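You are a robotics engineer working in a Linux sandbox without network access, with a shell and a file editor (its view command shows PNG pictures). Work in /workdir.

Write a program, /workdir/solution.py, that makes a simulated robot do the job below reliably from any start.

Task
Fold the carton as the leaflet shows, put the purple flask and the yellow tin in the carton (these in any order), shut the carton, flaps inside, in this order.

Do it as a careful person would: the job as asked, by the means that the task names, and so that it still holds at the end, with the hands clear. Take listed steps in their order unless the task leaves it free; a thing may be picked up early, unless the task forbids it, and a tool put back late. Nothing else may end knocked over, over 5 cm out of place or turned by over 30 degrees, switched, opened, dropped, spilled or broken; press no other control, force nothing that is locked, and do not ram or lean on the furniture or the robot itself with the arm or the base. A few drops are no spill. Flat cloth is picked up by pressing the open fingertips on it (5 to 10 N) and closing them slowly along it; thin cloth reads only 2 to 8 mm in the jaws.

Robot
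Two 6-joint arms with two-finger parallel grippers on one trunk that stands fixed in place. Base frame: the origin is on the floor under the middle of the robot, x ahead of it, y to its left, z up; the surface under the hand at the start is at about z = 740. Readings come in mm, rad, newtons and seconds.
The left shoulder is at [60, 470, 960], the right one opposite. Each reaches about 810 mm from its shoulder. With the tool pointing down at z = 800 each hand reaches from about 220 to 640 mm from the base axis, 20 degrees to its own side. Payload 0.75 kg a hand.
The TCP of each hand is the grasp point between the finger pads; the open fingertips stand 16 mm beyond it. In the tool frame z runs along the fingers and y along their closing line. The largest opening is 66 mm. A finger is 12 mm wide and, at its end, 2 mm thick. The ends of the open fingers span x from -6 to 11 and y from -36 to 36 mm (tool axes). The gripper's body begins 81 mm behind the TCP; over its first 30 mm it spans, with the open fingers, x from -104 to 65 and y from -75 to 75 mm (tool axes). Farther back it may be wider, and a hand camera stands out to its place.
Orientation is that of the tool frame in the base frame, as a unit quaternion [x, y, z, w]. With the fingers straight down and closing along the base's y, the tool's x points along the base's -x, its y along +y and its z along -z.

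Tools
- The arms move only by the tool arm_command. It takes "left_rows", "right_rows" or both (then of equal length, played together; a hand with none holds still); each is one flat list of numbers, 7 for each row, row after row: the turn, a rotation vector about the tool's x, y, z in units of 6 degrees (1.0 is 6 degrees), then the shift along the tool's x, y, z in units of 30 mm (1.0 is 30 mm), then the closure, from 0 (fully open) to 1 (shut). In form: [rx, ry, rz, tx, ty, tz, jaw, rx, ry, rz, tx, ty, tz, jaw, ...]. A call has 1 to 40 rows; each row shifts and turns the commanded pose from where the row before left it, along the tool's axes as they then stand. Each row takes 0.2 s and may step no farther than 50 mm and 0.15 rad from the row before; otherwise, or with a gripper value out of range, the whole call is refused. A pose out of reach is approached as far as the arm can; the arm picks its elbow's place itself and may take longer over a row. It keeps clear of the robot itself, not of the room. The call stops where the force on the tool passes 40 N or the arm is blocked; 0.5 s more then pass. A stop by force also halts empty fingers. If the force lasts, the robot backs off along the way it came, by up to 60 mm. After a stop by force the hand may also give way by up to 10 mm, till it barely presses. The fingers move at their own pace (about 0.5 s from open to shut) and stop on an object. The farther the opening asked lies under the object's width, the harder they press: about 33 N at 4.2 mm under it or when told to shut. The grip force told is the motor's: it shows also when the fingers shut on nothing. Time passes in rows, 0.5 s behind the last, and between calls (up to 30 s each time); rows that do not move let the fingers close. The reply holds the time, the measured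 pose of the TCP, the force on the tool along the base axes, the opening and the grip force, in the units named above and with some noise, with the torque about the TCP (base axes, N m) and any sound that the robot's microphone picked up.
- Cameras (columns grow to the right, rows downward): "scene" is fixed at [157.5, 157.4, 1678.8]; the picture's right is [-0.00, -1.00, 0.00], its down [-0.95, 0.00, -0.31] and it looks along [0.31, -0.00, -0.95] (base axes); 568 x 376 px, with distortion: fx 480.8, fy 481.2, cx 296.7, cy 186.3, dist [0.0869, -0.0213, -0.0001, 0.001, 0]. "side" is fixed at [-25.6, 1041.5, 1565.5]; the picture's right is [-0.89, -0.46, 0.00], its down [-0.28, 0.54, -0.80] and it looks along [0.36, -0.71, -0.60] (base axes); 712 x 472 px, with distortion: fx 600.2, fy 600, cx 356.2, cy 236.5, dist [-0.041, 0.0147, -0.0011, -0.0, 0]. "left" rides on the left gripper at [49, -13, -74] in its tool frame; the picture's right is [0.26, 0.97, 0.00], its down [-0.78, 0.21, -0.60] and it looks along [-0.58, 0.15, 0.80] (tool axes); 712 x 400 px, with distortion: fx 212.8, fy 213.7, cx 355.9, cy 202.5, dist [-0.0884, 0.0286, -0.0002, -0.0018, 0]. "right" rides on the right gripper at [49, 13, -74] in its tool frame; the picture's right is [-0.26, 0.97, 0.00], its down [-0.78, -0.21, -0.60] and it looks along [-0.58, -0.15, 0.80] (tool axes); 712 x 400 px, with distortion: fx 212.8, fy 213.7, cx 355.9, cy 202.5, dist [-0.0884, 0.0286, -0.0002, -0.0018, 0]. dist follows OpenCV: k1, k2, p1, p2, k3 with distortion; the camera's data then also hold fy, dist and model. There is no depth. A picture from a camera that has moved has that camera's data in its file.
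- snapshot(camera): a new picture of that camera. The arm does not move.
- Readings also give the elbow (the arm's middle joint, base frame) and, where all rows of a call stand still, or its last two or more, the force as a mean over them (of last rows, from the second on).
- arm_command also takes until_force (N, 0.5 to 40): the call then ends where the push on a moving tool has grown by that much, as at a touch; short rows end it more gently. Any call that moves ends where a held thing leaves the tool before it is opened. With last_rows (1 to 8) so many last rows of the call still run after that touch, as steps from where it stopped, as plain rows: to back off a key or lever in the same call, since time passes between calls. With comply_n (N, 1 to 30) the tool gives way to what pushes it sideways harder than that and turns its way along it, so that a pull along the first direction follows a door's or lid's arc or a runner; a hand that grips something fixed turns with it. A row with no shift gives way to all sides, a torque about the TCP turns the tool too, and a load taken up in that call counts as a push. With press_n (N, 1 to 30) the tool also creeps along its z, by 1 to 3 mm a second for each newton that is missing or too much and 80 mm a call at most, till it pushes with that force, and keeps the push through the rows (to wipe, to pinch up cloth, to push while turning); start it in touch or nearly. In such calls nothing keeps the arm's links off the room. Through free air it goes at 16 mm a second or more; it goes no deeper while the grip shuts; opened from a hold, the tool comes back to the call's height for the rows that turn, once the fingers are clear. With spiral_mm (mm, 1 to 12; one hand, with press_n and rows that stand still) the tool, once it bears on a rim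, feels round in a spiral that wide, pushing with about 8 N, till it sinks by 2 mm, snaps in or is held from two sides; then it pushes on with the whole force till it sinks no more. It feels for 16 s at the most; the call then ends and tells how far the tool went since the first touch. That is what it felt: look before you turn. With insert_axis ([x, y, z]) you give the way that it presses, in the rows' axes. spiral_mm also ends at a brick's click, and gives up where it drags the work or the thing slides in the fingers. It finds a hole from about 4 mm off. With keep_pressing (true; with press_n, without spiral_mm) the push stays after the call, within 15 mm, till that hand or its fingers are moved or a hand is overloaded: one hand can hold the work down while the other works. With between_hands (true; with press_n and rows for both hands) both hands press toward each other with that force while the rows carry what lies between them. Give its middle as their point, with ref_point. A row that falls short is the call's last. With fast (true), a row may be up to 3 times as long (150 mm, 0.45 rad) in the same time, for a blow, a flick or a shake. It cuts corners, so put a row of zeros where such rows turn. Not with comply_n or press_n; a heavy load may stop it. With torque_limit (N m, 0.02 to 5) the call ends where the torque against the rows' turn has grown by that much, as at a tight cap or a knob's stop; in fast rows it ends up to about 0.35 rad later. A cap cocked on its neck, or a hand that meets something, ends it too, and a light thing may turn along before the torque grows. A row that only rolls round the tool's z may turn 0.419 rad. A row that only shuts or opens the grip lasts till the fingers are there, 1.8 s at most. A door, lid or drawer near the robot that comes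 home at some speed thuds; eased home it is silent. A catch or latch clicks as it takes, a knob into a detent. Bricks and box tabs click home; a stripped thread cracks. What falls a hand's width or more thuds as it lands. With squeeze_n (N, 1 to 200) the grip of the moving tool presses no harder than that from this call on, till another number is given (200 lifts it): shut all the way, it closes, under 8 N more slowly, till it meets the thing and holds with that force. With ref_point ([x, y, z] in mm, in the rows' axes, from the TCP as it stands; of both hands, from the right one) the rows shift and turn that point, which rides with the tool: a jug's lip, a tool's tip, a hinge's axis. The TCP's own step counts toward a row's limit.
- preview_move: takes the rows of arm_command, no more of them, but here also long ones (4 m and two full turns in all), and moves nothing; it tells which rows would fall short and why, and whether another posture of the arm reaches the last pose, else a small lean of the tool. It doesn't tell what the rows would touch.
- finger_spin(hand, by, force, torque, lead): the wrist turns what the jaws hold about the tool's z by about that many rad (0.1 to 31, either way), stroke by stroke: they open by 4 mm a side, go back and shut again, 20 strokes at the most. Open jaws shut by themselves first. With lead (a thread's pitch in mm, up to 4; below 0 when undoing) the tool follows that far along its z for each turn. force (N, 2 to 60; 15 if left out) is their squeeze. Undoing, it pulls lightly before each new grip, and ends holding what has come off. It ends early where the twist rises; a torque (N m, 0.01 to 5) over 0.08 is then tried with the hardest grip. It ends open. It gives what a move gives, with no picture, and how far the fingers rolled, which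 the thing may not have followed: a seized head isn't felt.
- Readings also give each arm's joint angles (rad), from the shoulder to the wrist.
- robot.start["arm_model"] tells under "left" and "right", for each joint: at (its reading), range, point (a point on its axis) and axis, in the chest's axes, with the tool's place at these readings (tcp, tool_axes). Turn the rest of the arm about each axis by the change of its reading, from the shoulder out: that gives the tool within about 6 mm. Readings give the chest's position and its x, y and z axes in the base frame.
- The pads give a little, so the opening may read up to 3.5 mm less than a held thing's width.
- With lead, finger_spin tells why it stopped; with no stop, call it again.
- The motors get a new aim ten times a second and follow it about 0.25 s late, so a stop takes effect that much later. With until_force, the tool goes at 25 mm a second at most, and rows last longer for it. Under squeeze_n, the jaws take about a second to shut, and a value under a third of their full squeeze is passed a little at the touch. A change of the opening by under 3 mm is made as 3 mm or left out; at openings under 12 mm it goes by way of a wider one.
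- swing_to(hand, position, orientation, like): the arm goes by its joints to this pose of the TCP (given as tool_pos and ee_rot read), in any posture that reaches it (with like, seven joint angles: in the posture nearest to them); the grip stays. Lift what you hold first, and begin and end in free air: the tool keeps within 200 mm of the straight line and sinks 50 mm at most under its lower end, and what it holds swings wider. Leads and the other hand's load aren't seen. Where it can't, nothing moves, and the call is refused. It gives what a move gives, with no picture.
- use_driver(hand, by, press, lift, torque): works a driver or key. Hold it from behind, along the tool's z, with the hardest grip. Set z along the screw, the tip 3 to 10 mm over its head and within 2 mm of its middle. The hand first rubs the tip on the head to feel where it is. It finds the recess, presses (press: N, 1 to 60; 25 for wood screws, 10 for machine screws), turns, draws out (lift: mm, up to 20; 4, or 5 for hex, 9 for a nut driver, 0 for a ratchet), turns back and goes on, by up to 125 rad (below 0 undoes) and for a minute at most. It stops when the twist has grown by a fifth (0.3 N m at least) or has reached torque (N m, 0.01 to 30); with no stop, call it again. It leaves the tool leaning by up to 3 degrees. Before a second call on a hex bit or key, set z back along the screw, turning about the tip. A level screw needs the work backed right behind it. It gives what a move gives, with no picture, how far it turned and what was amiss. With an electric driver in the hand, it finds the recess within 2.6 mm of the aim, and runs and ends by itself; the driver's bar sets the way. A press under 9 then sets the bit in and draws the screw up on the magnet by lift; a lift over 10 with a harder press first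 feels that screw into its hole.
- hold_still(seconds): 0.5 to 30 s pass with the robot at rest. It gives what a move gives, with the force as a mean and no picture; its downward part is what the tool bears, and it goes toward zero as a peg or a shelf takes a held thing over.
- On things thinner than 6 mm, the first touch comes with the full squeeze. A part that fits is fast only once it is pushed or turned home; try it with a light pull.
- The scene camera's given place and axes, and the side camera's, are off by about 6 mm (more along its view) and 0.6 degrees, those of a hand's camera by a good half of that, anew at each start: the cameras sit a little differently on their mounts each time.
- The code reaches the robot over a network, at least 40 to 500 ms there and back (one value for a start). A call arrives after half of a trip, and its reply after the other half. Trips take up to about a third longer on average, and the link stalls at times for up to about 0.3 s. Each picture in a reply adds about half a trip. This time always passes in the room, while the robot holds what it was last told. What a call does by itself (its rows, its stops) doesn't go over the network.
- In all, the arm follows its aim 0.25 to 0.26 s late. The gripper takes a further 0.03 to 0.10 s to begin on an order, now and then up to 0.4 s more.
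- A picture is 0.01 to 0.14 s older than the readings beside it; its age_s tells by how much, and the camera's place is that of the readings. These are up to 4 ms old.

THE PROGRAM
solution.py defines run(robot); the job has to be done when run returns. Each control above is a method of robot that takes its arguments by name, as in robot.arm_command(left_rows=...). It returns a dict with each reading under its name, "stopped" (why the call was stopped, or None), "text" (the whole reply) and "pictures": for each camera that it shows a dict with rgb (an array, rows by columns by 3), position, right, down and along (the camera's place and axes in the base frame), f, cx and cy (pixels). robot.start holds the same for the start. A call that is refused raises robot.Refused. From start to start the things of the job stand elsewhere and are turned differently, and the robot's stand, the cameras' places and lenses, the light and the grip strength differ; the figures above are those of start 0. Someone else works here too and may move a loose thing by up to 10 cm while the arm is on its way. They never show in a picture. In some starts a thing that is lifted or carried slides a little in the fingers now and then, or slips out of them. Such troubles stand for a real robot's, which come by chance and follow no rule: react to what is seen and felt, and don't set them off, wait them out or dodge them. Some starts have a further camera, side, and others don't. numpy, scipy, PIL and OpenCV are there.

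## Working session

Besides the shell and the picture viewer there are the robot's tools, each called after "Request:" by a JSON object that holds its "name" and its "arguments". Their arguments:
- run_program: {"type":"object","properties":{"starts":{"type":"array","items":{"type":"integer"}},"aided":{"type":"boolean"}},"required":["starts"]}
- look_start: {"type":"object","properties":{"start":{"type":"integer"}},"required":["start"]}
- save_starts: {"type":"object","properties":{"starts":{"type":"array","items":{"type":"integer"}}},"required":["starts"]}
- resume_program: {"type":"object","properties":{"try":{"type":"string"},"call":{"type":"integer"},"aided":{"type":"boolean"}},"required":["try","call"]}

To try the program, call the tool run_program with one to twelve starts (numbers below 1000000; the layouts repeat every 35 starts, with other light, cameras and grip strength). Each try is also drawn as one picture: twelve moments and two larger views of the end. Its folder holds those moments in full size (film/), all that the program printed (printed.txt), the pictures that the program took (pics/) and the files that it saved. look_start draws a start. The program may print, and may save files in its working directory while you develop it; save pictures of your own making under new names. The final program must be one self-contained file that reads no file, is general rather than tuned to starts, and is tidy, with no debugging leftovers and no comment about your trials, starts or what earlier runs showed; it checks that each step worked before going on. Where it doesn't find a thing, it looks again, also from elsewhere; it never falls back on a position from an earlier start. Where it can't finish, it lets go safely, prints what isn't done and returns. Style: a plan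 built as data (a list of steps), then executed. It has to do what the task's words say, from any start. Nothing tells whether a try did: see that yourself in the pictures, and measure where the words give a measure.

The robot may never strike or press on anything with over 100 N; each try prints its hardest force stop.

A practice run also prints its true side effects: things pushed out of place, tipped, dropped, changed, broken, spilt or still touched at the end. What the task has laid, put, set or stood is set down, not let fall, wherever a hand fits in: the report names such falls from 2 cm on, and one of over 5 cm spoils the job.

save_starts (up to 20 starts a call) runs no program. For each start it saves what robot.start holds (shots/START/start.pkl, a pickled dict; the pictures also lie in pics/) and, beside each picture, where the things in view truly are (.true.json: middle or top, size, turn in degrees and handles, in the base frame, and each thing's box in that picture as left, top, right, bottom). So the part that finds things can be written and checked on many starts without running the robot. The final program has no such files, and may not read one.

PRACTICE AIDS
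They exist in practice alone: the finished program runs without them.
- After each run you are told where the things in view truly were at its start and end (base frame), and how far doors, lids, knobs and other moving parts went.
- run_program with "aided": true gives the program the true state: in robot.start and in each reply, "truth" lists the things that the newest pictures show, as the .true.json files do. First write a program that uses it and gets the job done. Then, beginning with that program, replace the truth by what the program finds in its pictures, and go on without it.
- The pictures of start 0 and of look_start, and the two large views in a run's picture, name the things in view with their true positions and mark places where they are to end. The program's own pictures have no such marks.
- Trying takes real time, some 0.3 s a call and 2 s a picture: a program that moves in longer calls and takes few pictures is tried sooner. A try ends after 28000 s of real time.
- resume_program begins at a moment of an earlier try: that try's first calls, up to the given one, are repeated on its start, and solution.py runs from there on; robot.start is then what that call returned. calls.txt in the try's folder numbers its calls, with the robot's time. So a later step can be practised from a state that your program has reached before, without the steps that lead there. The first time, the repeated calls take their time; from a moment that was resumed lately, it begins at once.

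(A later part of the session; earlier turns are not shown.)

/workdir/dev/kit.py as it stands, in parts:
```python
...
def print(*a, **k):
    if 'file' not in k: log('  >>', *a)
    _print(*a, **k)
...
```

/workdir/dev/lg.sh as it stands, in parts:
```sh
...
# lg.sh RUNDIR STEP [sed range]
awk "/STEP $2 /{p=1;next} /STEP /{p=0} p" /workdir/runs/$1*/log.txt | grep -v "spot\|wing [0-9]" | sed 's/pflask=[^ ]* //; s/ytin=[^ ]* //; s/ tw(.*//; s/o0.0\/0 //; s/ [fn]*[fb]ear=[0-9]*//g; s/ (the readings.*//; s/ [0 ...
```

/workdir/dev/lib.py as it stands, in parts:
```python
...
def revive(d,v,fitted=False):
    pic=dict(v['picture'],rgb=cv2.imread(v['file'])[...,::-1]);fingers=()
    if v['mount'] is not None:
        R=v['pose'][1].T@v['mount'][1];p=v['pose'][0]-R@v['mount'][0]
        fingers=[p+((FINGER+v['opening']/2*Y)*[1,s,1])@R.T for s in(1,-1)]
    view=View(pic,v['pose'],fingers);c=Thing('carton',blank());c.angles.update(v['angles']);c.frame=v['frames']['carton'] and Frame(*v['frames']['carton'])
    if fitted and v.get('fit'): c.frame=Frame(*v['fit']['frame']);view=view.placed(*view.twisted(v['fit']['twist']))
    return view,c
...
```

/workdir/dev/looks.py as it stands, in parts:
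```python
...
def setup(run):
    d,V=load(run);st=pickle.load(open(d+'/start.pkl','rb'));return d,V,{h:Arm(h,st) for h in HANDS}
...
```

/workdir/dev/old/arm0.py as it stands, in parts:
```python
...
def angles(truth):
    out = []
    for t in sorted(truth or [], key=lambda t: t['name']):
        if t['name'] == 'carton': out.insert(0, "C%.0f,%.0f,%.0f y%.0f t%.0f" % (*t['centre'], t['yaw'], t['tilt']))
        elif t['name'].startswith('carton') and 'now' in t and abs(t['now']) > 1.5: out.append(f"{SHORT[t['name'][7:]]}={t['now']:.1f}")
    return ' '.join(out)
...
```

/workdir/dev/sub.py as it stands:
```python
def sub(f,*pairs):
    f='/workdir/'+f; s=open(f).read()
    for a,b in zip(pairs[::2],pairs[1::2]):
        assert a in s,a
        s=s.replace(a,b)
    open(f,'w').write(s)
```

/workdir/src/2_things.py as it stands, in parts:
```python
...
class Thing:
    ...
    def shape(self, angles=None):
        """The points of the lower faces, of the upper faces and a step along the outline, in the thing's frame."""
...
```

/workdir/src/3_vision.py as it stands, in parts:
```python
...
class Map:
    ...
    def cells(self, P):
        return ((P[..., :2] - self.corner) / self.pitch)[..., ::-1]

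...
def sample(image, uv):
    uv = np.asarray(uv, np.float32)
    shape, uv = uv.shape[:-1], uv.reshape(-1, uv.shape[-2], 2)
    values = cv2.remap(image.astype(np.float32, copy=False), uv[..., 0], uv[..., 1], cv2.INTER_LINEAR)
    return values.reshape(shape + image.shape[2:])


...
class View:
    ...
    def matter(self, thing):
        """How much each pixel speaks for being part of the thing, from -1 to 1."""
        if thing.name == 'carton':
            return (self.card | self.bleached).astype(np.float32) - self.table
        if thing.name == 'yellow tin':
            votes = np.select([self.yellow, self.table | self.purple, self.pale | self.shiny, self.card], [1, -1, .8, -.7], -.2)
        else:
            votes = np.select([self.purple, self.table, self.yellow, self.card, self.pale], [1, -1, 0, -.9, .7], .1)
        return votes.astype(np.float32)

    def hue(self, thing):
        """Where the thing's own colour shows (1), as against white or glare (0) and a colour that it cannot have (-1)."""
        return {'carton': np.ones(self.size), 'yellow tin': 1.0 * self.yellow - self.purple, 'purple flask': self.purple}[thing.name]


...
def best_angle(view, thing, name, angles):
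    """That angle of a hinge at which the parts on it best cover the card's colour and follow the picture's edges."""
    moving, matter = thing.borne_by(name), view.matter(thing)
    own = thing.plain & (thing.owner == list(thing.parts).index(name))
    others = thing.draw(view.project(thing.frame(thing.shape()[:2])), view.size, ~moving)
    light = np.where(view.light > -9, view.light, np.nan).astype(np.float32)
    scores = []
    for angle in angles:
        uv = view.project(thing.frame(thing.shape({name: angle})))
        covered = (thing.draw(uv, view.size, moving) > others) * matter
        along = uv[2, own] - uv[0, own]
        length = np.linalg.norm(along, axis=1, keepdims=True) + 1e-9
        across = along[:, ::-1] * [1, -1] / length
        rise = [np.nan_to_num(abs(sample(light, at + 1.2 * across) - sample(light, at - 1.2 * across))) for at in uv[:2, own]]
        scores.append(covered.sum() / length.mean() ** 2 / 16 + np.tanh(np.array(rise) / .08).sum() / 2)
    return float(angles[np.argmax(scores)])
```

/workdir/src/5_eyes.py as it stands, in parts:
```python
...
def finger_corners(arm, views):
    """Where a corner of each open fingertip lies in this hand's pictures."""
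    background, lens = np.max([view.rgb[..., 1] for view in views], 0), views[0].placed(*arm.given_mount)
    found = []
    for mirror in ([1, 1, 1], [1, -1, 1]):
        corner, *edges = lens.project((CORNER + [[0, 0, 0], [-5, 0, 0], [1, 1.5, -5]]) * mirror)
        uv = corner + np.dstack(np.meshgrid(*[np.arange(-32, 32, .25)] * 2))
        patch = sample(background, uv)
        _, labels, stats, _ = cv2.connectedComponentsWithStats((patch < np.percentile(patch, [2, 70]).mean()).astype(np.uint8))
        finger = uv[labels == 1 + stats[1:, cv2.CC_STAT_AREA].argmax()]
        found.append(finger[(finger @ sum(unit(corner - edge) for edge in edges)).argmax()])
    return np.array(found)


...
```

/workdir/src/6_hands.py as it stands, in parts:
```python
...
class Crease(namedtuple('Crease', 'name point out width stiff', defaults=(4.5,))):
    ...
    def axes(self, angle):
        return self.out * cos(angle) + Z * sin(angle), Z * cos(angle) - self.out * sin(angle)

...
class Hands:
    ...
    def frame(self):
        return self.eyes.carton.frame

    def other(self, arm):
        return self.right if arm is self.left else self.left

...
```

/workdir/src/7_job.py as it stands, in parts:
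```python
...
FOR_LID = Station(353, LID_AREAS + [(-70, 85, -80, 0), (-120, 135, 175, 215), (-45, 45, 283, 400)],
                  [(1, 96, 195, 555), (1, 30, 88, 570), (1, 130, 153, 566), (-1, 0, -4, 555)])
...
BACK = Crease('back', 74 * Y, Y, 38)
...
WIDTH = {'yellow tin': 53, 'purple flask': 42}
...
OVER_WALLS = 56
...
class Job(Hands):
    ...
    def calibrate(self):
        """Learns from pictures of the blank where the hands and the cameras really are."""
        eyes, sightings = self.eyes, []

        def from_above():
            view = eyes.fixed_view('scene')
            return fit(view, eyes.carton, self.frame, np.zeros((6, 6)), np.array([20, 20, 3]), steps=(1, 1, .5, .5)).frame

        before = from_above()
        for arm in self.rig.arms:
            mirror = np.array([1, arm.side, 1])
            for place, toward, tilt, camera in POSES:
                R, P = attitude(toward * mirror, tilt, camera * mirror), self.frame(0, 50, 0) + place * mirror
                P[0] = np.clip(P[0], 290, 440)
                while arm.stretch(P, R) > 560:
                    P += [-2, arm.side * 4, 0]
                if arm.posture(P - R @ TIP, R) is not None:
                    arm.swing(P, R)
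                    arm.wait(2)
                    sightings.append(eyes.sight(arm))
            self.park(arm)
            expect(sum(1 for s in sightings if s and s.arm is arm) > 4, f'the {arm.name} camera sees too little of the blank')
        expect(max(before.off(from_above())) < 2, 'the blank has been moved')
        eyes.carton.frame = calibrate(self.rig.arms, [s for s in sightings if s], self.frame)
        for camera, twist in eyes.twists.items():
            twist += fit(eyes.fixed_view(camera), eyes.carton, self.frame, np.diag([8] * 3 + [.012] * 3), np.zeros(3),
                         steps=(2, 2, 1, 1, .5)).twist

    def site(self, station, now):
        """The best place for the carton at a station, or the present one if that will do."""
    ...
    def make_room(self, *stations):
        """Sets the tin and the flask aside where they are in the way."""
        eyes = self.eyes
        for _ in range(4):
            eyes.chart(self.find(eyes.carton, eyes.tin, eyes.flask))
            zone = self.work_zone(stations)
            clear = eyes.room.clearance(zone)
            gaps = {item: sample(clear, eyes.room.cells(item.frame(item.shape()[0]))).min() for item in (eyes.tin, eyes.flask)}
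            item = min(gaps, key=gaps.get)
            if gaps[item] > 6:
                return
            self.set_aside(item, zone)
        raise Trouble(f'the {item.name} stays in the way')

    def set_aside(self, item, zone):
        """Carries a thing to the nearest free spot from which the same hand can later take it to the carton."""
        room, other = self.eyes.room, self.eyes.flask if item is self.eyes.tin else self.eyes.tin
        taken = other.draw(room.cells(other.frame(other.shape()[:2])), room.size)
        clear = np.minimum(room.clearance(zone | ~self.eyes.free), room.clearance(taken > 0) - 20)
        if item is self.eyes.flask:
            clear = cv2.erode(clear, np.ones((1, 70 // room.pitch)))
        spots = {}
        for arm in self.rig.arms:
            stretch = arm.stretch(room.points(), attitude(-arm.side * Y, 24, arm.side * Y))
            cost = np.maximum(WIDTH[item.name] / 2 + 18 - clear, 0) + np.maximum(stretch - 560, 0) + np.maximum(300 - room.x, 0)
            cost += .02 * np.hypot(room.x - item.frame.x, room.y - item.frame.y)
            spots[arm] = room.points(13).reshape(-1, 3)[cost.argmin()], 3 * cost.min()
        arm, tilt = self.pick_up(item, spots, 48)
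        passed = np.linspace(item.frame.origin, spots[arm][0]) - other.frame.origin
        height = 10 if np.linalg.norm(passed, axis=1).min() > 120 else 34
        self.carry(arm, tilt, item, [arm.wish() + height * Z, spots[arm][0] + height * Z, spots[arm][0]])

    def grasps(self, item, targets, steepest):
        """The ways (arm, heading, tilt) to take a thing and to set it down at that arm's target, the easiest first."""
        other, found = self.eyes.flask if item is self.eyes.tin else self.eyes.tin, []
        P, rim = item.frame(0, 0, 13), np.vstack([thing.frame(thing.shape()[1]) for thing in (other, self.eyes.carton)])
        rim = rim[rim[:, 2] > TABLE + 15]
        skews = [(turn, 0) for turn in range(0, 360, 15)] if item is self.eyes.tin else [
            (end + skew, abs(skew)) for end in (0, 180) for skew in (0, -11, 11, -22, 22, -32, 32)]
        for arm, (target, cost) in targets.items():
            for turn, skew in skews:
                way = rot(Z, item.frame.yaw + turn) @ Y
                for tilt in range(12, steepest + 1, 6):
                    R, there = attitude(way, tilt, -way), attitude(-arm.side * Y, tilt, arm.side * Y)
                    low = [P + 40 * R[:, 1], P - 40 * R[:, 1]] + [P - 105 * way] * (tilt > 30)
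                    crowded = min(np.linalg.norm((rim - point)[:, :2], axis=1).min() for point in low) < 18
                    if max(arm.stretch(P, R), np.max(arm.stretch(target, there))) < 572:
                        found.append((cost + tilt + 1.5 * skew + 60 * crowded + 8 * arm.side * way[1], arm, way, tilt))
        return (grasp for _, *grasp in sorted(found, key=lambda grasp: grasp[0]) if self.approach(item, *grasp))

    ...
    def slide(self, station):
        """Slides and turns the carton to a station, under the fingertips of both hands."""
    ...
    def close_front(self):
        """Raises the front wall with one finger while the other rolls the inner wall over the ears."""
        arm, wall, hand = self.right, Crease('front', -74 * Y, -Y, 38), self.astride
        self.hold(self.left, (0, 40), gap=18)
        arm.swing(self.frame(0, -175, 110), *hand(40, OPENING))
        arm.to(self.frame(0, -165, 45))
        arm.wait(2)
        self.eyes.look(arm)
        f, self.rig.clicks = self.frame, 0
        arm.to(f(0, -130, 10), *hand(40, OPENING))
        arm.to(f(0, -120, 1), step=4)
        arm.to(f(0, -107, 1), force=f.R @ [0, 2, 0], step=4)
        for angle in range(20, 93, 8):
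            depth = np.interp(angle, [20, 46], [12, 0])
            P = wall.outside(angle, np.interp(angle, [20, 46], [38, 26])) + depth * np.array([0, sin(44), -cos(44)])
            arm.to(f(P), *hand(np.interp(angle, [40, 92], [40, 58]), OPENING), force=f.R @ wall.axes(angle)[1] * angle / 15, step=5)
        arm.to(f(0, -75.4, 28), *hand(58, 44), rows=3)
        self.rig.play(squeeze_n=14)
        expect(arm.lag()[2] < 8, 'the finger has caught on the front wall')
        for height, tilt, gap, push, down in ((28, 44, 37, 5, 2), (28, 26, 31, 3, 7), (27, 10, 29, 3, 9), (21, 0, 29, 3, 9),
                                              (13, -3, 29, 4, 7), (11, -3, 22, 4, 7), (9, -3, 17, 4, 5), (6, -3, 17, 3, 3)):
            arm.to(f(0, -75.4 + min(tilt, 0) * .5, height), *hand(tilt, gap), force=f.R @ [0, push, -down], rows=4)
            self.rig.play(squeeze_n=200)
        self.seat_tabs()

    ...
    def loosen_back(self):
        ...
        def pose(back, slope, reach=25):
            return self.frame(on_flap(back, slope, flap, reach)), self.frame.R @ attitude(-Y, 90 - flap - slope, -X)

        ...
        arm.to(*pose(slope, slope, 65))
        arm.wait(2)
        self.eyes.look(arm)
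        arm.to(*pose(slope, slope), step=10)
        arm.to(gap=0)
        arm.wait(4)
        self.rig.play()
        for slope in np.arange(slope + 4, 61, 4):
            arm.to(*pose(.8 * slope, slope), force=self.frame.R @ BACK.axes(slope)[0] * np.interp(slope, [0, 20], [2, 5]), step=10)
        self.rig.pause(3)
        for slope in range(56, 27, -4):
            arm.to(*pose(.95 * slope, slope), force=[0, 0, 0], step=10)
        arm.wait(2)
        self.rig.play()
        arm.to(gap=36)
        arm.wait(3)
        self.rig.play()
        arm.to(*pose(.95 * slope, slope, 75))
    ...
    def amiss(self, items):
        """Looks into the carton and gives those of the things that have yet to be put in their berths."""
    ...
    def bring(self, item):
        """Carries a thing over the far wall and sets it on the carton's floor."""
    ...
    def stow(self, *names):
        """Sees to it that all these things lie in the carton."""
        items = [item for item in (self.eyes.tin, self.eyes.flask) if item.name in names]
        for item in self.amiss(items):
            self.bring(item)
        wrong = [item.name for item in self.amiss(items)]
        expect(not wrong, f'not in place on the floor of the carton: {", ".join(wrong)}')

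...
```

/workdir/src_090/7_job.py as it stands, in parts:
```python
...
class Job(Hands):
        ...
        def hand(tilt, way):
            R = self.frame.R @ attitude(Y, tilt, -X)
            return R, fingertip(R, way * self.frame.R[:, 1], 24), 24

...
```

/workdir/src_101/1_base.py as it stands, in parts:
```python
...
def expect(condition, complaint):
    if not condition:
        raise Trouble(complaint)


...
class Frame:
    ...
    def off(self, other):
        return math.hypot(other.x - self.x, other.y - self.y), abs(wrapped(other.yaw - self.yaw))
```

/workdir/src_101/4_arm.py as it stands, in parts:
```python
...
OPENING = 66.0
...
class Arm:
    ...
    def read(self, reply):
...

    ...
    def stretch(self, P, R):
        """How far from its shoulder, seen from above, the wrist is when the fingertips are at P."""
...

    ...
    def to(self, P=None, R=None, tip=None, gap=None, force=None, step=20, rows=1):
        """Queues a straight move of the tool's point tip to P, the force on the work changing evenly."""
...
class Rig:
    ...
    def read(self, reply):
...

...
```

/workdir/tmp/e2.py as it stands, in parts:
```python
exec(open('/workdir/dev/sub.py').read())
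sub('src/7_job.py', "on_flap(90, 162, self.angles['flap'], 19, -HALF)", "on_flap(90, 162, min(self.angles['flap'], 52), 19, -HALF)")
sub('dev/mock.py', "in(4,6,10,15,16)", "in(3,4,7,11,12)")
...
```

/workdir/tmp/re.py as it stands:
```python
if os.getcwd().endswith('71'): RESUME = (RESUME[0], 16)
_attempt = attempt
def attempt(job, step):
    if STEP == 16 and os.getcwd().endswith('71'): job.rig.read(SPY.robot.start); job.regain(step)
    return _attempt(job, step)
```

Request:
{"name": "resume_program", "arguments": {"try": "101_start79", "call": 332, "aided": true}}

```text
start 79: the program ran to its end; ended at 1203 s after 53 calls; force stops 0; side effects: none; picture: runs/102_start79/film.png
truly, at the start (base frame, mm): carton middle [447.0, 54.0, 741.0], turned -3.0 degrees; purple flask middle [513.0, -157.0, 753.0], turned 30.0 degrees; carton inside top [447.0, 55.0, 743.0], turned -3.0 degrees; yellow tin middle [638.0, 87.0, 753.0], turned -114.0 degrees; carton left lid wing middle [367.0, 243.0, 741.0], turned to 0.0 degrees (shut 90.0, open 0.0); carton left back ear middle [353.0, 152.0, 741.0], turned to 0.0 degrees (shut 90.0, open 0.0); carton left front ear middle [342.0, -34.0, 741.0], turned to 0.0 degrees (shut 90.0, open 0.0); carton lid middle [458.0, 235.0, 741.0], turned to 0.0 degrees (shut 90.0, open 0.0); carton inner wall middle [439.0, -84.0, 741.0], turned to 0.0 degrees (shut 90.0, open 0.0); carton back wall middle [453.0, 147.0, 741.0], turned to -0.0 degrees (shut 90.0, open 0.0); carton wall top middle [440.0, -62.0, 741.0], turned to 0.0 degrees (shut 90.0, open 0.0); carton front wall middle [442.0, -40.0, 741.0], turned to -0.0 degrees (shut 90.0, open 0.0); large gear middle [325.0, -315.0, 752.0], turned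 90.0 degrees; carton lid flap middle [463.0, 318.0, 741.0], turned to 0.0 degrees (shut 90.0, open 0.0); carton left side middle [347.0, 60.0, 741.0], turned to 0.0 degrees (shut 90.0, open 0.0); carton right lid wing middle [549.0, 232.0, 741.0], turned to 0.0 degrees (shut 90.0, open 0.0)
truly, at the end (base frame, mm): carton middle [380.0, -38.0, 741.0], turned 1.0 degrees; purple flask middle [412.0, -36.0, 756.0], turned -2.0 degrees; carton inside top [380.0, -36.0, 743.0], turned 1.0 degrees; yellow tin middle [351.0, -2.0, 756.0], turned -161.0 degrees; brass pinion middle [325.0, -460.0, 750.0], turned 90.0 degrees; blue gear middle [325.0, -395.0, 750.0], turned 90.0 degrees; orange roller middle [422.0, -390.0, 755.0], turned -180.0 degrees; orange roller middle [476.0, -390.0, 755.0], turned 0.0 degrees; speed knob middle [325.0, -625.0, 750.0], turned 90.0 degrees; large gear middle [325.0, -315.0, 752.0], turned 90.0 degrees; turntable base middle [489.0, -545.0, 764.0], turned -90.0 degrees; battery cell middle [451.0, -322.0, 752.0], turned -90.0 degrees; orange roller middle [534.0, -390.0, 755.0], turned -180.0 degrees; parts board middle [505.0, -350.0, 743.0], turned -90.0 degrees; purple t-shirt middle [484.0, 659.0, 758.0], its own corners (two of the hem, then the upper outer ends) [[267.0, 774.0, 742.0], [317.0, 477.0, 742.0], [582.0, 414.0, 743.0], [599.0, 803.0, 748.0]], the middle of its top edge [651.0, 667.0, 747.0], 34% lying open; orange roller middle [590.0, -390.0, 755.0], turned -180.0 degrees
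truly, parts that move: carton left lid wing turns from 90 (shut) to 0 (open) degrees: 0 at the start, 0 to 163.4 on the way, 94.6 at the end; carton left back ear turns from 90 (shut) to 0 (open) degrees: 0 at the start, -16.1 to 153.1 on the way, 93.1 at the end; carton left front ear turns from 90 (shut) to 0 (open) degrees: 0 at the start, -16.1 to 154.7 on the way, 89.5 at the end; carton lid turns from 90 (shut) to 0 (open) degrees: 0 at the start, -0.4 to 94.6 on the way, 94.6 at the end; carton inner wall turns from 90 (shut) to 0 (open) degrees: 0 at the start, -0.8 to 109.5 on the way, 94.2 at the end; carton back wall turns from 90 (shut) to 0 (open) degrees: -0 at the start, -0.4 to 90.7 on the way, 86.9 at the end; carton wall top turns from 90 (shut) to 0 (open) degrees: 0 at the start, -0.1 to 111.5 on the way, 84.9 at the end; carton front wall turns from 90 (shut) to 0 (open) degrees: -0 at the start, -0.1 to 91.9 on the way, 89.2 at the end
ok to 18
END carton=380,-38,741,1,0 pflask=412,-36,756,-2,0 ytin=351,-2,756,-161,0 nwing=95 nbear=93 nfear=90 lid=95 inner=94 back=87 top=85 front=89 flap=84 nside=90 fwing=101 fbear=93 fside=90 ffear=90
```

Request:
{"name": "resume_program", "arguments": {"try": "101_start71", "call": 346, "aided": true}}

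```text
start 71: the program ran to its end; ended at 1320 s after 82 calls; force stops 3, the hardest at 40 N; side effects: kit tin is still touched; picture: runs/103_start71/film.png
truly, at the start (base frame, mm): carton middle [316.0, 5.0, 741.0], turned -34.0 degrees; purple flask middle [518.0, -2.0, 753.0], turned -115.0 degrees; carton inside top [317.0, 6.0, 743.0], turned -34.0 degrees; yellow tin middle [519.0, -137.0, 753.0], turned -158.0 degrees; carton right front ear middle [347.0, -129.0, 741.0], turned to 0.0 degrees (shut 90.0, open 0.0); carton left back ear middle [284.0, 137.0, 741.0], turned to 0.0 degrees (shut 90.0, open 0.0); carton back wall middle [368.0, 82.0, 741.0], turned to -0.0 degrees (shut 90.0, open 0.0); carton right side middle [399.0, -51.0, 741.0], turned to 0.0 degrees (shut 90.0, open 0.0); carton left lid wing middle [342.0, 208.0, 741.0], turned to 0.0 degrees (shut 90.0, open 0.0); carton lid middle [416.0, 155.0, 741.0], turned to 0.0 degrees (shut 90.0, open 0.0); carton front wall middle [264.0, -73.0, 741.0], turned to -0.0 degrees (shut 90.0, open 0.0); carton wall top middle [251.0, -91.0, 741.0], turned to 0.0 degrees (shut 90.0, open 0.0); carton inner wall middle [239.0, -110.0, 741.0], turned to 0.0 degrees (shut 90.0, open 0.0); battery cell middle [350.0, -322.0, 752.0], turned -90.0 degrees; carton left side middle [232.0, 61.0, 741.0], turned to 0.0 degrees (shut 90.0, open 0.0); battery cell middle [460.0, -322.0, 752.0], turned -90.0 degrees
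truly, at the end (base frame, mm): carton middle [270.0, -17.0, 741.0], turned 0.0 degrees; purple flask middle [397.0, -35.0, 753.0], turned 179.0 degrees; carton inside top [270.0, -15.0, 743.0], turned 0.0 degrees; yellow tin middle [330.0, 463.0, 981.0], turned -22.0 degrees; orange roller middle [322.0, -390.0, 755.0], turned 180.0 degrees; turntable base middle [389.0, -545.0, 764.0], turned -90.0 degrees; orange roller middle [376.0, -390.0, 755.0], turned 0.0 degrees; brass pinion middle [225.0, -460.0, 750.0], turned 90.0 degrees; orange roller middle [434.0, -390.0, 755.0], turned 180.0 degrees; blue gear middle [225.0, -395.0, 750.0], turned 90.0 degrees; battery cell middle [350.0, -322.0, 752.0], turned -90.0 degrees; parts board middle [405.0, -350.0, 743.0], turned -90.0 degrees; speed knob middle [225.0, -625.0, 750.0], turned 90.0 degrees; orange roller middle [490.0, -390.0, 755.0], turned 180.0 degrees; carton lid flap middle [268.0, 233.0, 803.0], turned to 49.3 degrees (shut 90.0, open 0.0); purple t-shirt middle [384.0, 659.0, 758.0], its own corners (two of the hem, then the upper outer ends) [[167.0, 773.0, 742.0], [217.0, 477.0, 742.0], [482.0, 414.0, 743.0], [499.0, 803.0, 748.0]], the middle of its top edge [551.0, 667.0, 747.0], 34% lying open
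truly, parts that move: carton right front ear turns from 90 (shut) to 0 (open) degrees: 0 at the start, -19.1 to 149.3 on the way, 89.5 at the end; carton left back ear turns from 90 (shut) to 0 (open) degrees: 0 at the start, -10.3 to 154.5 on the way, 89.4 at the end; carton back wall turns from 90 (shut) to 0 (open) degrees: -0 at the start, -0.4 to 48.5 on the way, 17.2 at the end; carton right side turns from 90 (shut) to 0 (open) degrees: 0 at the start, 0 to 142.9 on the way, 88.2 at the end; carton left lid wing turns from 90 (shut) to 0 (open) degrees: 0 at the start, 0 to 158.5 on the way, 92.4 at the end; carton lid turns from 90 (shut) to 0 (open) degrees: 0 at the start, -1.9 to 11 on the way, -1.6 at the end; carton front wall turns from 90 (shut) to 0 (open) degrees: -0 at the start, -0.1 to 91.8 on the way, 89.3 at the end; carton wall top turns from 90 (shut) to 0 (open) degrees: 0 at the start, -0.3 to 112.9 on the way, 80.9 at the end
Trouble with "put the purple flask in the carton, beside the tin": a move was cut short: stopped in row 21 (left hand): the force on the tool passed its limit at 40 N (the readings are from after the stop); the commanded pose is now the measured one
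Trouble with "put the purple flask in the carton, beside the tin": a move was cut short: stopped in row 21 (left hand): the force on the tool passed its limit at 40 N (the readings are from after the stop); the commanded pose is now the measured one
Trouble with "put the purple flask in the carton, beside the tin": a move was cut short: stopped in row 20 (left hand): the force on the tool passed its limit at 40 N (the readings are from after the stop); the commanded pose is now the measured one
Trouble with "put the purple flask in the carton, beside the tin": a move went out of reach
Trouble with "put the purple flask in the carton, beside the tin": a move went out of reach
FAILED 16 put the purple flask in the carton, beside the tin
END carton=270,-17,741,0,0 pflask=397,-35,753,179,0 ytin=330,463,981,-22,12 ffear=90 nbear=89 back=17 fside=88 nwing=92 lid=-2 front=89 top=81 inner=98 nside=92 fbear=89 fwing=101 flap=49 nfear=90
```

```bash
cd /workdir; cut -c1-230 runs/103_start71/log.txt | sed 's/ tw(.*//; s/ (the readings.*//' | head -50
```

```text
333 0s STEP 16 put the purple flask in the carton, beside the tin
336 1112s   r(1 4 135) e(0 0 0) F(0 0 -1) o66.0/66  carton=266,-39,741,-7,0 pflask=397,-35,753,179,0 ytin=322,-19,756,-162,0 ffear=90 nbear=90 back=17 fside=91 nwing=92 lid=-2 front=89 top=81 inner=98 nside=88 fbear=89 fwing=101 f
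338 1116s   look scene (268.0 -37.5 -6.0) err(2.0 1.5 1.0) 258/0
338 1116s   spot scene carton (268.0 -37.5 -6.0) err(2.0 1.5 1.0)
339 1121s   r(1 1 138) e(1 1 3) F(1 2 -5) o66.0/66   
340 1121s   look right (268.5 -36.5 -6.0) err(2.5 2.5 1.0) 149/1
340 1121s   spot right yellow tin (328.5 -8.0 -6.0) err(6.5 11.0 0.0)
340 1121s   spot right purple flask NOT SEEN
342 1125s   spot scene yellow tin (329.5 -17.0 0.0) err(7.5 2.0 0.0)
343 1130s   l(56 42 88) e(-1 1 1) F(1 -1 -1) o66.0/66   
344 1130s   spot left yellow tin (324.0 -18.0 0.0) err(2.0 1.0 0.0)
345 1139s   l(57 22 14) e(4 -3 1) F(-3 3 1) o52.8/0  ytin=323,-19,757,-160,3 fside=88 
346 1144s    ! arm_command stopped in row 21 (left hand): the force on the tool passed its limit at 40 N
346 1144s   l(40 62 67) e(67 35 51) F(4 -66 -74) o54.6/0  carton=258,-6,794,1,1 ytin=310,24,808,-152,1 fside=92 nside=92 
349 1149s   l(52 25 15) e(-1 1 2) F(1 -1 -1) o53.4/0  carton=264,-45,741,1,0 ytin=318,-14,756,-152,1 fside=89 
349 1149s   >> Trouble with "put the purple flask in the carton, beside the tin": a move was cut short: stopped in row 21 (left hand): the force on the tool passed its limit at 40 N
352 1152s   l(52 26 15) e(0 1 0) F(0 -1 -1) o63.3/63   
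354 1158s   look scene (267.6 -43.7 2.2) err(3.6 1.3 1.2) 274/1
354 1158s   spot scene carton (267.6 -43.7 2.2) err(3.6 1.3 1.2)
355 1163s   r(-1 3 138) e(-1 3 3) F(2 2 -5) o66.0/66   
356 1163s   look right (266.6 -43.1 2.2) err(2.6 1.9 1.2) 128/1
356 1163s   spot right yellow tin (322.1 -5.6 2.2) err(5.1 8.4 0.0)
356 1163s   spot right purple flask NOT SEEN
358 1167s   spot scene yellow tin (325.0 -11.0 0.0) err(8.0 3.0 0.0)
359 1172s   l(59 42 87) e(-1 -4 1) F(1 0 -2) o66.0/66   
360 1172s   spot left yellow tin (319.5 -13.5 0.0) err(2.5 0.5 0.0)
361 1181s   l(55 24 14) e(1 -3 1) F(-1 3 1) o52.8/0  carton=260,-41,742,-2,0 ytin=316,-16,757,-152,3 
362 1186s    ! arm_command stopped in row 21 (left hand): the force on the tool passed its limit at 40 N
362 1186s   l(50 53 72) e(77 26 56) F(-6 -69 -77) o54.6/0  carton=259,-14,779,0,5 ytin=310,13,797,-147,4 fside=92 
365 1190s   l(55 24 28) e(1 -4 15) F(3 -6 -13) o54.3/0  carton=264,-44,741,1,0 ytin=316,-16,756,-148,0 back=19 
365 1190s   >> Trouble with "put the purple flask in the carton, beside the tin": a move was cut short: stopped in row 21 (left hand): the force on the tool passed its limit at 40 N
368 1194s   l(55 24 28) e(0 0 0) F(1 -1 -1) o64.2/64   
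370 1199s   look scene (266.4 -43.2 2.3) err(2.4 0.8 1.3) 245/0
370 1199s   spot scene carton (266.4 -43.2 2.3) err(2.4 0.8 1.3)
371 1204s   r(-3 -1 134) e(-3 -1 -1) F(-0 -2 3) o66.0/66   
372 1204s   look right (266.0 -41.9 2.2) err(2.0 2.1 1.2) 144/0
372 1204s   spot right yellow tin (321.5 -5.9 2.2) err(5.5 10.1 0.0)
372 1204s   spot right purple flask NOT SEEN
374 1209s   spot scene yellow tin (322.0 -12.5 0.0) err(6.0 3.5 0.0)
375 1214s   l(58 40 84) e(-0 -3 -2) F(-0 2 1) o64.2/66   
376 1214s   spot left yellow tin (318.0 -13.5 0.0) err(2.0 2.5 0.0)
377 1223s   l(53 24 14) e(0 -3 1) F(-1 2 1) o53.1/0  carton=259,-41,741,-1,0 ytin=314,-17,757,-149,3 fside=88 
378 1228s    ! arm_command stopped in row 20 (left hand): the force on the tool passed its limit at 40 N
378 1228s   l(49 51 74) e(76 24 58) F(-5 -69 -78) o63.0/0  carton=258,-15,757,0,1 ytin=310,10,773,-144,2 
381 1232s   l(52 15 35) e(-1 -12 22) F(3 -0 -13) o0.0/0  carton=258,-15,741,0,0 ytin=309,-2,765,-148,27 back=17 
381 1232s   >> Trouble with "put the purple flask in the carton, beside the tin": a move was cut short: stopped in row 20 (left hand): the force on the tool passed its limit at 40 N
384 1236s   l(52 14 36) e(0 -1 0) F(-0 1 0) o9.3/10  carton=260,-15,741,1,0 ytin=302,3,756,-158,0 
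386 1241s   look scene (263.2 -13.8 1.7) err(3.2 1.2 0.7) 261/0
386 1241s   spot scene carton (263.2 -13.8 1.7) err(3.2 1.2 0.7)
387 1246s   r(-1 2 134) e(-1 2 -1) F(0 -2 1) o66.0/66   
```

```bash
cd /workdir; cut -c1-230 runs/103_start71/log.txt | sed 's/ tw(.*//; s/ (the readings.*//' | tail -n +50; uptime; ls -la --time-style=full-iso runs/102_start79/log.txt runs/102_start79/start.pkl runs/103_start71/log.txt runs/103_start71/start.pkl runs/103_start71/film.png
```

```text
387 1246s   r(-1 2 134) e(-1 2 -1) F(0 -2 1) o66.0/66   
388 1246s   look right (262.5 -12.8 1.7) err(2.5 2.2 0.7) 120/1
388 1246s   spot right yellow tin (306.0 9.7 1.7) err(4.0 6.7 0.0)
388 1246s   spot right purple flask NOT SEEN
390 1251s   spot scene yellow tin (308.5 5.5 0.0) err(6.5 2.5 0.0)
391 1256s   l(47 34 87) e(0 1 1) F(0 -1 -1) o65.4/66   
392 1256s   spot left yellow tin (304.5 4.5 0.0) err(2.5 1.5 0.0)
393 1260s   l(43 13 14) e(0 -3 1) F(-1 4 2) o50.4/0  carton=270,-16,741,0,0 ytin=303,0,756,-157,0 
394 1266s    ! arm_command left hand out of reach, approached as far as the arm can: row 23 (row 23: the arm would meet the robot's body; short by 9.0 mm and 0.0 rad)
394 1266s   l(-26 27 48) e(1 0 32) F(12 -40 -57) o50.4/0  ytin=233,14,790,-157,1 
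397 1271s   l(43 19 14) e(0 3 1) F(1 -3 -2) o50.4/0  ytin=302,6,756,-157,0 
397 1271s   >> Trouble with "put the purple flask in the carton, beside the tin": a move went out of reach
400 1275s   l(43 18 15) e(0 -1 0) F(-1 2 2) o61.5/60   
402 1280s   look scene (272.7 -14.9 1.3) err(2.7 1.1 1.3) 267/0
402 1280s   spot scene carton (272.7 -14.9 1.3) err(2.7 1.1 1.3)
403 1285s   r(1 1 134) e(1 1 -1) F(-1 -2 1) o66.0/66   
404 1285s   look right (271.9 -14.1 1.2) err(1.9 1.9 1.2) 128/1
404 1285s   spot right yellow tin (306.4 14.4 1.2) err(4.4 8.4 0.0)
404 1285s   spot right purple flask NOT SEEN
406 1290s   spot scene yellow tin (308.5 8.5 0.0) err(6.5 2.5 0.0)
407 1298s   l(47 33 85) e(-2 0 -1) F(1 -0 1) o66.0/66   
408 1298s   spot left yellow tin (301.5 7.5 0.0) err(-0.5 1.5 0.0)
409 1302s   l(31 18 14) e(1 -3 1) F(-0 2 -0) o50.1/0  ytin=304,4,756,-157,0 
410 1309s    ! arm_command left hand out of reach, approached as far as the arm can: row 32 (row 32: the arm would meet the robot's body; short by 3.0 mm and 0.0 rad)
410 1309s   l(-27 28 18) e(-0 1 2) F(1 -4 -6) o50.1/0  ytin=241,15,760,-112,1 
413 1314s   l(30 22 14) e(0 1 1) F(0 -1 -2) o50.1/0  ytin=299,10,756,-112,1 
413 1314s   >> Trouble with "put the purple flask in the carton, beside the tin": a move went out of reach
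413 1314s   >> FAILED 16 put the purple flask in the carton, beside the tin
414 1320s    ytin=331,462,982,-22,12 
415 1320s   >> END carton=270,-17,741,0,0 pflask=397,-35,753,179,0 ytin=330,463,981,-22,12 ffear=90 nbear=89 back=17 fside=88 nwing=92 lid=-2 front=89 top=81 inner=98 nside=92 fbear=89 fwing=101 flap=49 nfear=90
 05:31:39 up 20:04,  0 users,  load average: 0.01, 0.02, 0.00
-rw-r--r-- 1 agent agent    4526 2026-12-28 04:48:52.807249128 +0000 runs/102_start79/log.txt
-rw-r--r-- 1 agent agent 3365961 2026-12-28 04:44:06.587261982 +0000 runs/102_start79/start.pkl
-rw-r--r-- 1 agent agent 1542363 1970-01-01 00:00:00.000000000 +0000 runs/103_start71/film.png
-rw-r--r-- 1 agent agent    7227 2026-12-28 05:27:10.959145921 +0000 runs/103_start71/log.txt
-rw-r--r-- 1 agent agent 3365833 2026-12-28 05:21:28.271161311 +0000 runs/103_start71/start.pkl
```

```bash
cd /workdir; cp -r src src_103; python3 - <<'E'
exec(open('/workdir/dev/sub.py').read())
sub('src/7_job.py',
"""        passed = np.linspace(item.frame.origin, spots[arm][0]) - other.frame.origin
        height = 10 if np.linalg.norm(passed, axis=1).min() > 120 else 34
""","""        passed = np.linspace(item.frame.origin, spots[arm][0])
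        by_other, by_carton = (np.linalg.norm(passed - frame.origin, axis=1).min() for frame in (other.frame, self.frame))
        height = OVER_WALLS if by_carton < 120 and self.angles['front'] > 45 else 34 if by_other < 120 else 10
""",
"""                    low = [P + 40 * R[:, 1], P - 40 * R[:, 1]] + [P - 105 * way] * (tilt > 30)
                    crowded = min(np.linalg.norm((rim - point)[:, :2], axis=1).min() for point in low) < 18
                    if max(arm.stretch(P, R), np.max(arm.stretch(target, there))) < 572:
                        found.append((cost + tilt + 1.5 * skew + 60 * crowded + 8 * arm.side * way[1], arm, way, tilt))
""","""                    low = [P + s * out * R[:, 1] for s in (1, -1) for out in (25, 31, 37)] + [P - 105 * way] * (tilt > 30)
                    room = np.linalg.norm((rim - np.array(low)[:, None])[..., :2], axis=2).min()
                    crowding = np.interp(room, [3, 8, 17, 21], [300, 80, 60, 0])
                    if max(arm.stretch(P, R), np.max(arm.stretch(target, there))) < 572:
                        found.append((cost + tilt + 1.5 * skew + crowding + 8 * arm.side * way[1], arm, way, tilt))
""",
"""        \"\"\"Sees to it that all these things lie in the carton.\"\"\"
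        items = [item for item in (self.eyes.tin, self.eyes.flask) if item.name in names]
        for item in self.amiss(items):
            self.bring(item)
""","""        \"\"\"Sees to it that all these things lie in the carton; one that was pushed away is emptied and slid back.\"\"\"
        items = [item for item in (self.eyes.tin, self.eyes.flask) if item.name in names]
        wrong = self.amiss(items)
        if wrong and self.site(FOR_LID, self.frame).off(self.frame)[0] > 50:
            self.make_room(FOR_LID)
            self.slide(FOR_LID)
            wrong = self.amiss(items)
        for item in wrong:
            self.bring(item)
""")
E
awk 'length>125 {print FILENAME":"FNR": "length}' src/*.py; awk 'length>120' src/*.py | wc -l
```

```text
src/3_vision.py:107: 128
src/3_vision.py:114: 133
src/3_vision.py:222: 126
src/5_eyes.py:25: 127
src/7_job.py:70: 126
src/7_job.py:114: 127
src/7_job.py:131: 128
src/7_job.py:301: 132
src/7_job.py:392: 131
30
```

```bash
cd /workdir; python3 - <<'E'
exec(open('/workdir/dev/sub.py').read())
sub('src/3_vision.py',
"""        return {'carton': np.ones(self.size), 'yellow tin': 1.0 * self.yellow - self.purple, 'purple flask': self.purple}[thing.name]
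""","""        if thing.name == 'carton':
            return np.ones(self.size)
        return 1.0 * self.yellow - self.purple if thing.name == 'yellow tin' else self.purple
""",
"""            votes = np.select([self.yellow, self.table | self.purple, self.pale | self.shiny, self.card], [1, -1, .8, -.7], -.2)
""","""            kinds = [self.yellow, self.table | self.purple, self.pale | self.shiny, self.card]
            votes = np.select(kinds, [1, -1, .8, -.7], -.2)
""",
"""        rise = [np.nan_to_num(abs(sample(light, at + 1.2 * across) - sample(light, at - 1.2 * across))) for at in uv[:2, own]]
        scores.append(covered.sum() / length.mean() ** 2 / 16 + np.tanh(np.array(rise) / .08).sum() / 2)
""","""        rise = [abs(sample(light, at + 1.2 * across) - sample(light, at - 1.2 * across)) for at in uv[:2, own]]
        scores.append(covered.sum() / length.mean() ** 2 / 16 + np.tanh(np.nan_to_num(rise) / .08).sum() / 2)
""")
sub('src/5_eyes.py',
"""        _, labels, stats, _ = cv2.connectedComponentsWithStats((patch < np.percentile(patch, [2, 70]).mean()).astype(np.uint8))
""","""        dark = patch < np.percentile(patch, [2, 70]).mean()
        _, labels, stats, _ = cv2.connectedComponentsWithStats(dark.astype(np.uint8))
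""")
sub('src/7_job.py',
"""            expect(sum(1 for s in sightings if s and s.arm is arm) > 4, f'the {arm.name} camera sees too little of the blank')
""","""            good = sum(1 for s in sightings if s and s.arm is arm)
            expect(good > 4, f'the {arm.name} camera sees too little of the blank')
""",
"""            gaps = {item: sample(clear, eyes.room.cells(item.frame(item.shape()[0]))).min() for item in (eyes.tin, eyes.flask)}
""","""            gaps = {item: sample(clear, eyes.room.cells(item.frame(item.shape()[0]))).min()
                    for item in (eyes.tin, eyes.flask)}
""",
"""            cost = np.maximum(WIDTH[item.name] / 2 + 18 - clear, 0) + np.maximum(stretch - 560, 0) + np.maximum(300 - room.x, 0)
""","""            cost = np.maximum([WIDTH[item.name] / 2 + 18 - clear, stretch - 560, 300 - room.x], 0).sum(0)
""",
"""            arm.to(f(P), *hand(np.interp(angle, [40, 92], [40, 58]), OPENING), force=f.R @ wall.axes(angle)[1] * angle / 15, step=5)
""","""            tilt = np.interp(angle, [40, 92], [40, 58])
            arm.to(f(P), *hand(tilt, OPENING), force=f.R @ wall.axes(angle)[1] * angle / 15, step=5)
""",
"""            arm.to(*pose(.8 * slope, slope), force=self.frame.R @ BACK.axes(slope)[0] * np.interp(slope, [0, 20], [2, 5]), step=10)
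""","""            pull = np.interp(slope, [0, 20], [2, 5])
            arm.to(*pose(.8 * slope, slope), force=self.frame.R @ BACK.axes(slope)[0] * pull, step=10)
""")
E
awk 'length>125 {print FILENAME":"FNR": "length}' src/*.py; dev/b.sh; (python3 dev/mock.py 0 1 > tmp/m1.txt 2>&1 &  python3 dev/mock.py 9 18 > tmp/m2.txt 2>&1; wait); cat tmp/m1.txt tmp/m2.txt | cut -c1-230; python3 - <<'E'
import sys;sys.argv=sys.argv[:1]
exec(open('/workdir/dev/looks.py').read())
d,V,arms=setup('101_start87')
for n,v in list(V.items()):
    if v['measured'] and n>250:
        view,c=revive(d,v,True);print(n,[(k,best_angle(view,c,k,np.arange(0,136,1.5))) for k in v['measured']])
E
grep measure runs/101_start87/log.txt | tail -9; dev/b.sh 99 False "('101',15)" tmp/re.py
```

```text
0 1073s C1(420,178) yR18(538,-92) C3(310,176) C4(370,80) C7(370,-4) yR12(343,23) pL42(570,152) pL18(400,2) | 4:hands=17 4:platform l=12 11:hands=16 12:hands=10 17:hands=13
1 1099s C1(316,5) pL24(522,300) C3(310,44) C4(370,48) C7(286,40) C11(366,-20) yR12(339,7) pL18(396,-14) | 4:platform l=11 8:jump r=-32 11:hands=15 12:hands=9 17:hands=13
9 1110s C1(447,53) pR12(530,-172) C3(310,56) C4(370,56) C7(298,28) C11(366,-20) yL36(558,128) yL18(339,7) pR12(396,-30) | 4:hands=18 4:platform l=11 8:jump r=-30 11:hands=15 12:hands=9 17:hands=13
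18 1028s C1(346,-118) pL12(542,136) C3(310,-80) C4(370,-44) yR24(343,-17) pL24(400,-54) | 4:platform r=11 11:hands=16 12:hands=9 17:hands=13
264 [('far wing', 100.5)]
300 [('near wing', 93.0)]
320 [('flap', 49.5)]
333 [('back', 19.5)]
383 [('lid', 93.0), ('flap', 85.5), ('far wing', 64.5), ('near wing', 66.0)]
217 669s   measure front 88.5 true 89
264 814s   measure far wing 100.5 true 101
300 925s   measure near wing 93.0 true 94
320 988s   measure flap 49.5 true 51
333 1036s   measure back 19.5 true 20
383 1214s   measure lid 93.0 true 96
383 1214s   measure flap 87.0 true 84
383 1214s   measure far wing 63.0 true 100
383 1214s   measure near wing 69.0 true 94
```

Request:
{"name": "resume_program", "arguments": {"try": "101_start71", "call": 346, "aided": true}}

```text
start 71: the program ran to its end; ended at 1381 s after 81 calls; force stops 0; side effects: none; picture: runs/104_start71/film.png
truly, at the start (base frame, mm): carton middle [316.0, 5.0, 741.0], turned -34.0 degrees; purple flask middle [518.0, -2.0, 753.0], turned -115.0 degrees; carton inside top [317.0, 6.0, 743.0], turned -34.0 degrees; yellow tin middle [519.0, -137.0, 753.0], turned -158.0 degrees; carton right front ear middle [347.0, -129.0, 741.0], turned to 0.0 degrees (shut 90.0, open 0.0); carton left back ear middle [284.0, 137.0, 741.0], turned to 0.0 degrees (shut 90.0, open 0.0); carton back wall middle [368.0, 82.0, 741.0], turned to -0.0 degrees (shut 90.0, open 0.0); carton right side middle [399.0, -51.0, 741.0], turned to 0.0 degrees (shut 90.0, open 0.0); carton left lid wing middle [342.0, 208.0, 741.0], turned to 0.0 degrees (shut 90.0, open 0.0); carton lid middle [416.0, 155.0, 741.0], turned to 0.0 degrees (shut 90.0, open 0.0); carton front wall middle [264.0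, -73.0, 741.0], turned to -0.0 degrees (shut 90.0, open 0.0); carton wall top middle [251.0, -91.0, 741.0], turned to 0.0 degrees (shut 90.0, open 0.0); carton inner wall middle [239.0, -110.0, 741.0], turned to 0.0 degrees (shut 90.0, open 0.0); battery cell middle [350.0, -322.0, 752.0], turned -90.0 degrees; carton left side middle [232.0, 61.0, 741.0], turned to 0.0 degrees (shut 90.0, open 0.0); battery cell middle [460.0, -322.0, 752.0], turned -90.0 degrees
truly, at the end (base frame, mm): carton middle [355.0, -28.0, 741.0], turned -3.0 degrees; purple flask middle [384.0, -39.0, 756.0], turned 178.0 degrees; carton inside top [355.0, -27.0, 743.0], turned -3.0 degrees; yellow tin middle [323.0, 3.0, 756.0], turned 135.0 degrees; orange roller middle [322.0, -390.0, 755.0], turned 180.0 degrees; turntable base middle [389.0, -545.0, 764.0], turned -90.0 degrees; orange roller middle [376.0, -390.0, 755.0], turned 0.0 degrees; brass pinion middle [225.0, -460.0, 750.0], turned 90.0 degrees; orange roller middle [434.0, -390.0, 755.0], turned 180.0 degrees; blue gear middle [225.0, -395.0, 750.0], turned 90.0 degrees; battery cell middle [350.0, -322.0, 752.0], turned -90.0 degrees; parts board middle [405.0, -350.0, 743.0], turned -90.0 degrees; speed knob middle [225.0, -625.0, 750.0], turned 90.0 degrees; orange roller middle [490.0, -390.0, 755.0], turned 180.0 degrees; purple t-shirt middle [384.0, 659.0, 758.0], its own corners (two of the hem, then the upper outer ends) [[167.0, 773.0, 742.0], [217.0, 477.0, 742.0], [482.0, 414.0, 743.0], [499.0, 803.0, 748.0]], the middle of its top edge [551.0, 667.0, 747.0], 34% lying open; large gear middle [225.0, -315.0, 752.0], turned 90.0 degrees
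truly, parts that move: carton right front ear turns from 90 (shut) to 0 (open) degrees: 0 at the start, 0 to 89.5 on the way, 89.5 at the end; carton left back ear turns from 90 (shut) to 0 (open) degrees: 0 at the start, 0 to 94.7 on the way, 92.3 at the end; carton back wall turns from 90 (shut) to 0 (open) degrees: -0 at the start, -0 to 90.7 on the way, 88.6 at the end; carton right side turns from 90 (shut) to 0 (open) degrees: 0 at the start, 0 to 91 on the way, 89.3 at the end; carton left lid wing turns from 90 (shut) to 0 (open) degrees: 0 at the start, 0 to 92.4 on the way, 92.3 at the end; carton lid turns from 90 (shut) to 0 (open) degrees: 0 at the start, -1.6 to 93.5 on the way, 93.5 at the end; carton front wall turns from 90 (shut) to 0 (open) degrees: -0 at the start, -0 to 90.2 on the way, 89.3 at the end; carton wall top turns from 90 (shut) to 0 (open) degrees: 0 at the start, 0 to 82.4 on the way, 82.4 at the end
Trouble with "put the purple flask in the carton, beside the tin": the purple flask is not in the fingers
ok to 18
END carton=355,-28,741,-3,0 pflask=384,-39,756,178,0 ytin=323,3,756,135,0 ffear=90 nbear=92 back=89 fside=89 nwing=92 lid=94 front=89 top=82 inner=97 nside=89 fbear=92 fwing=100 flap=85 nfear=90
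```

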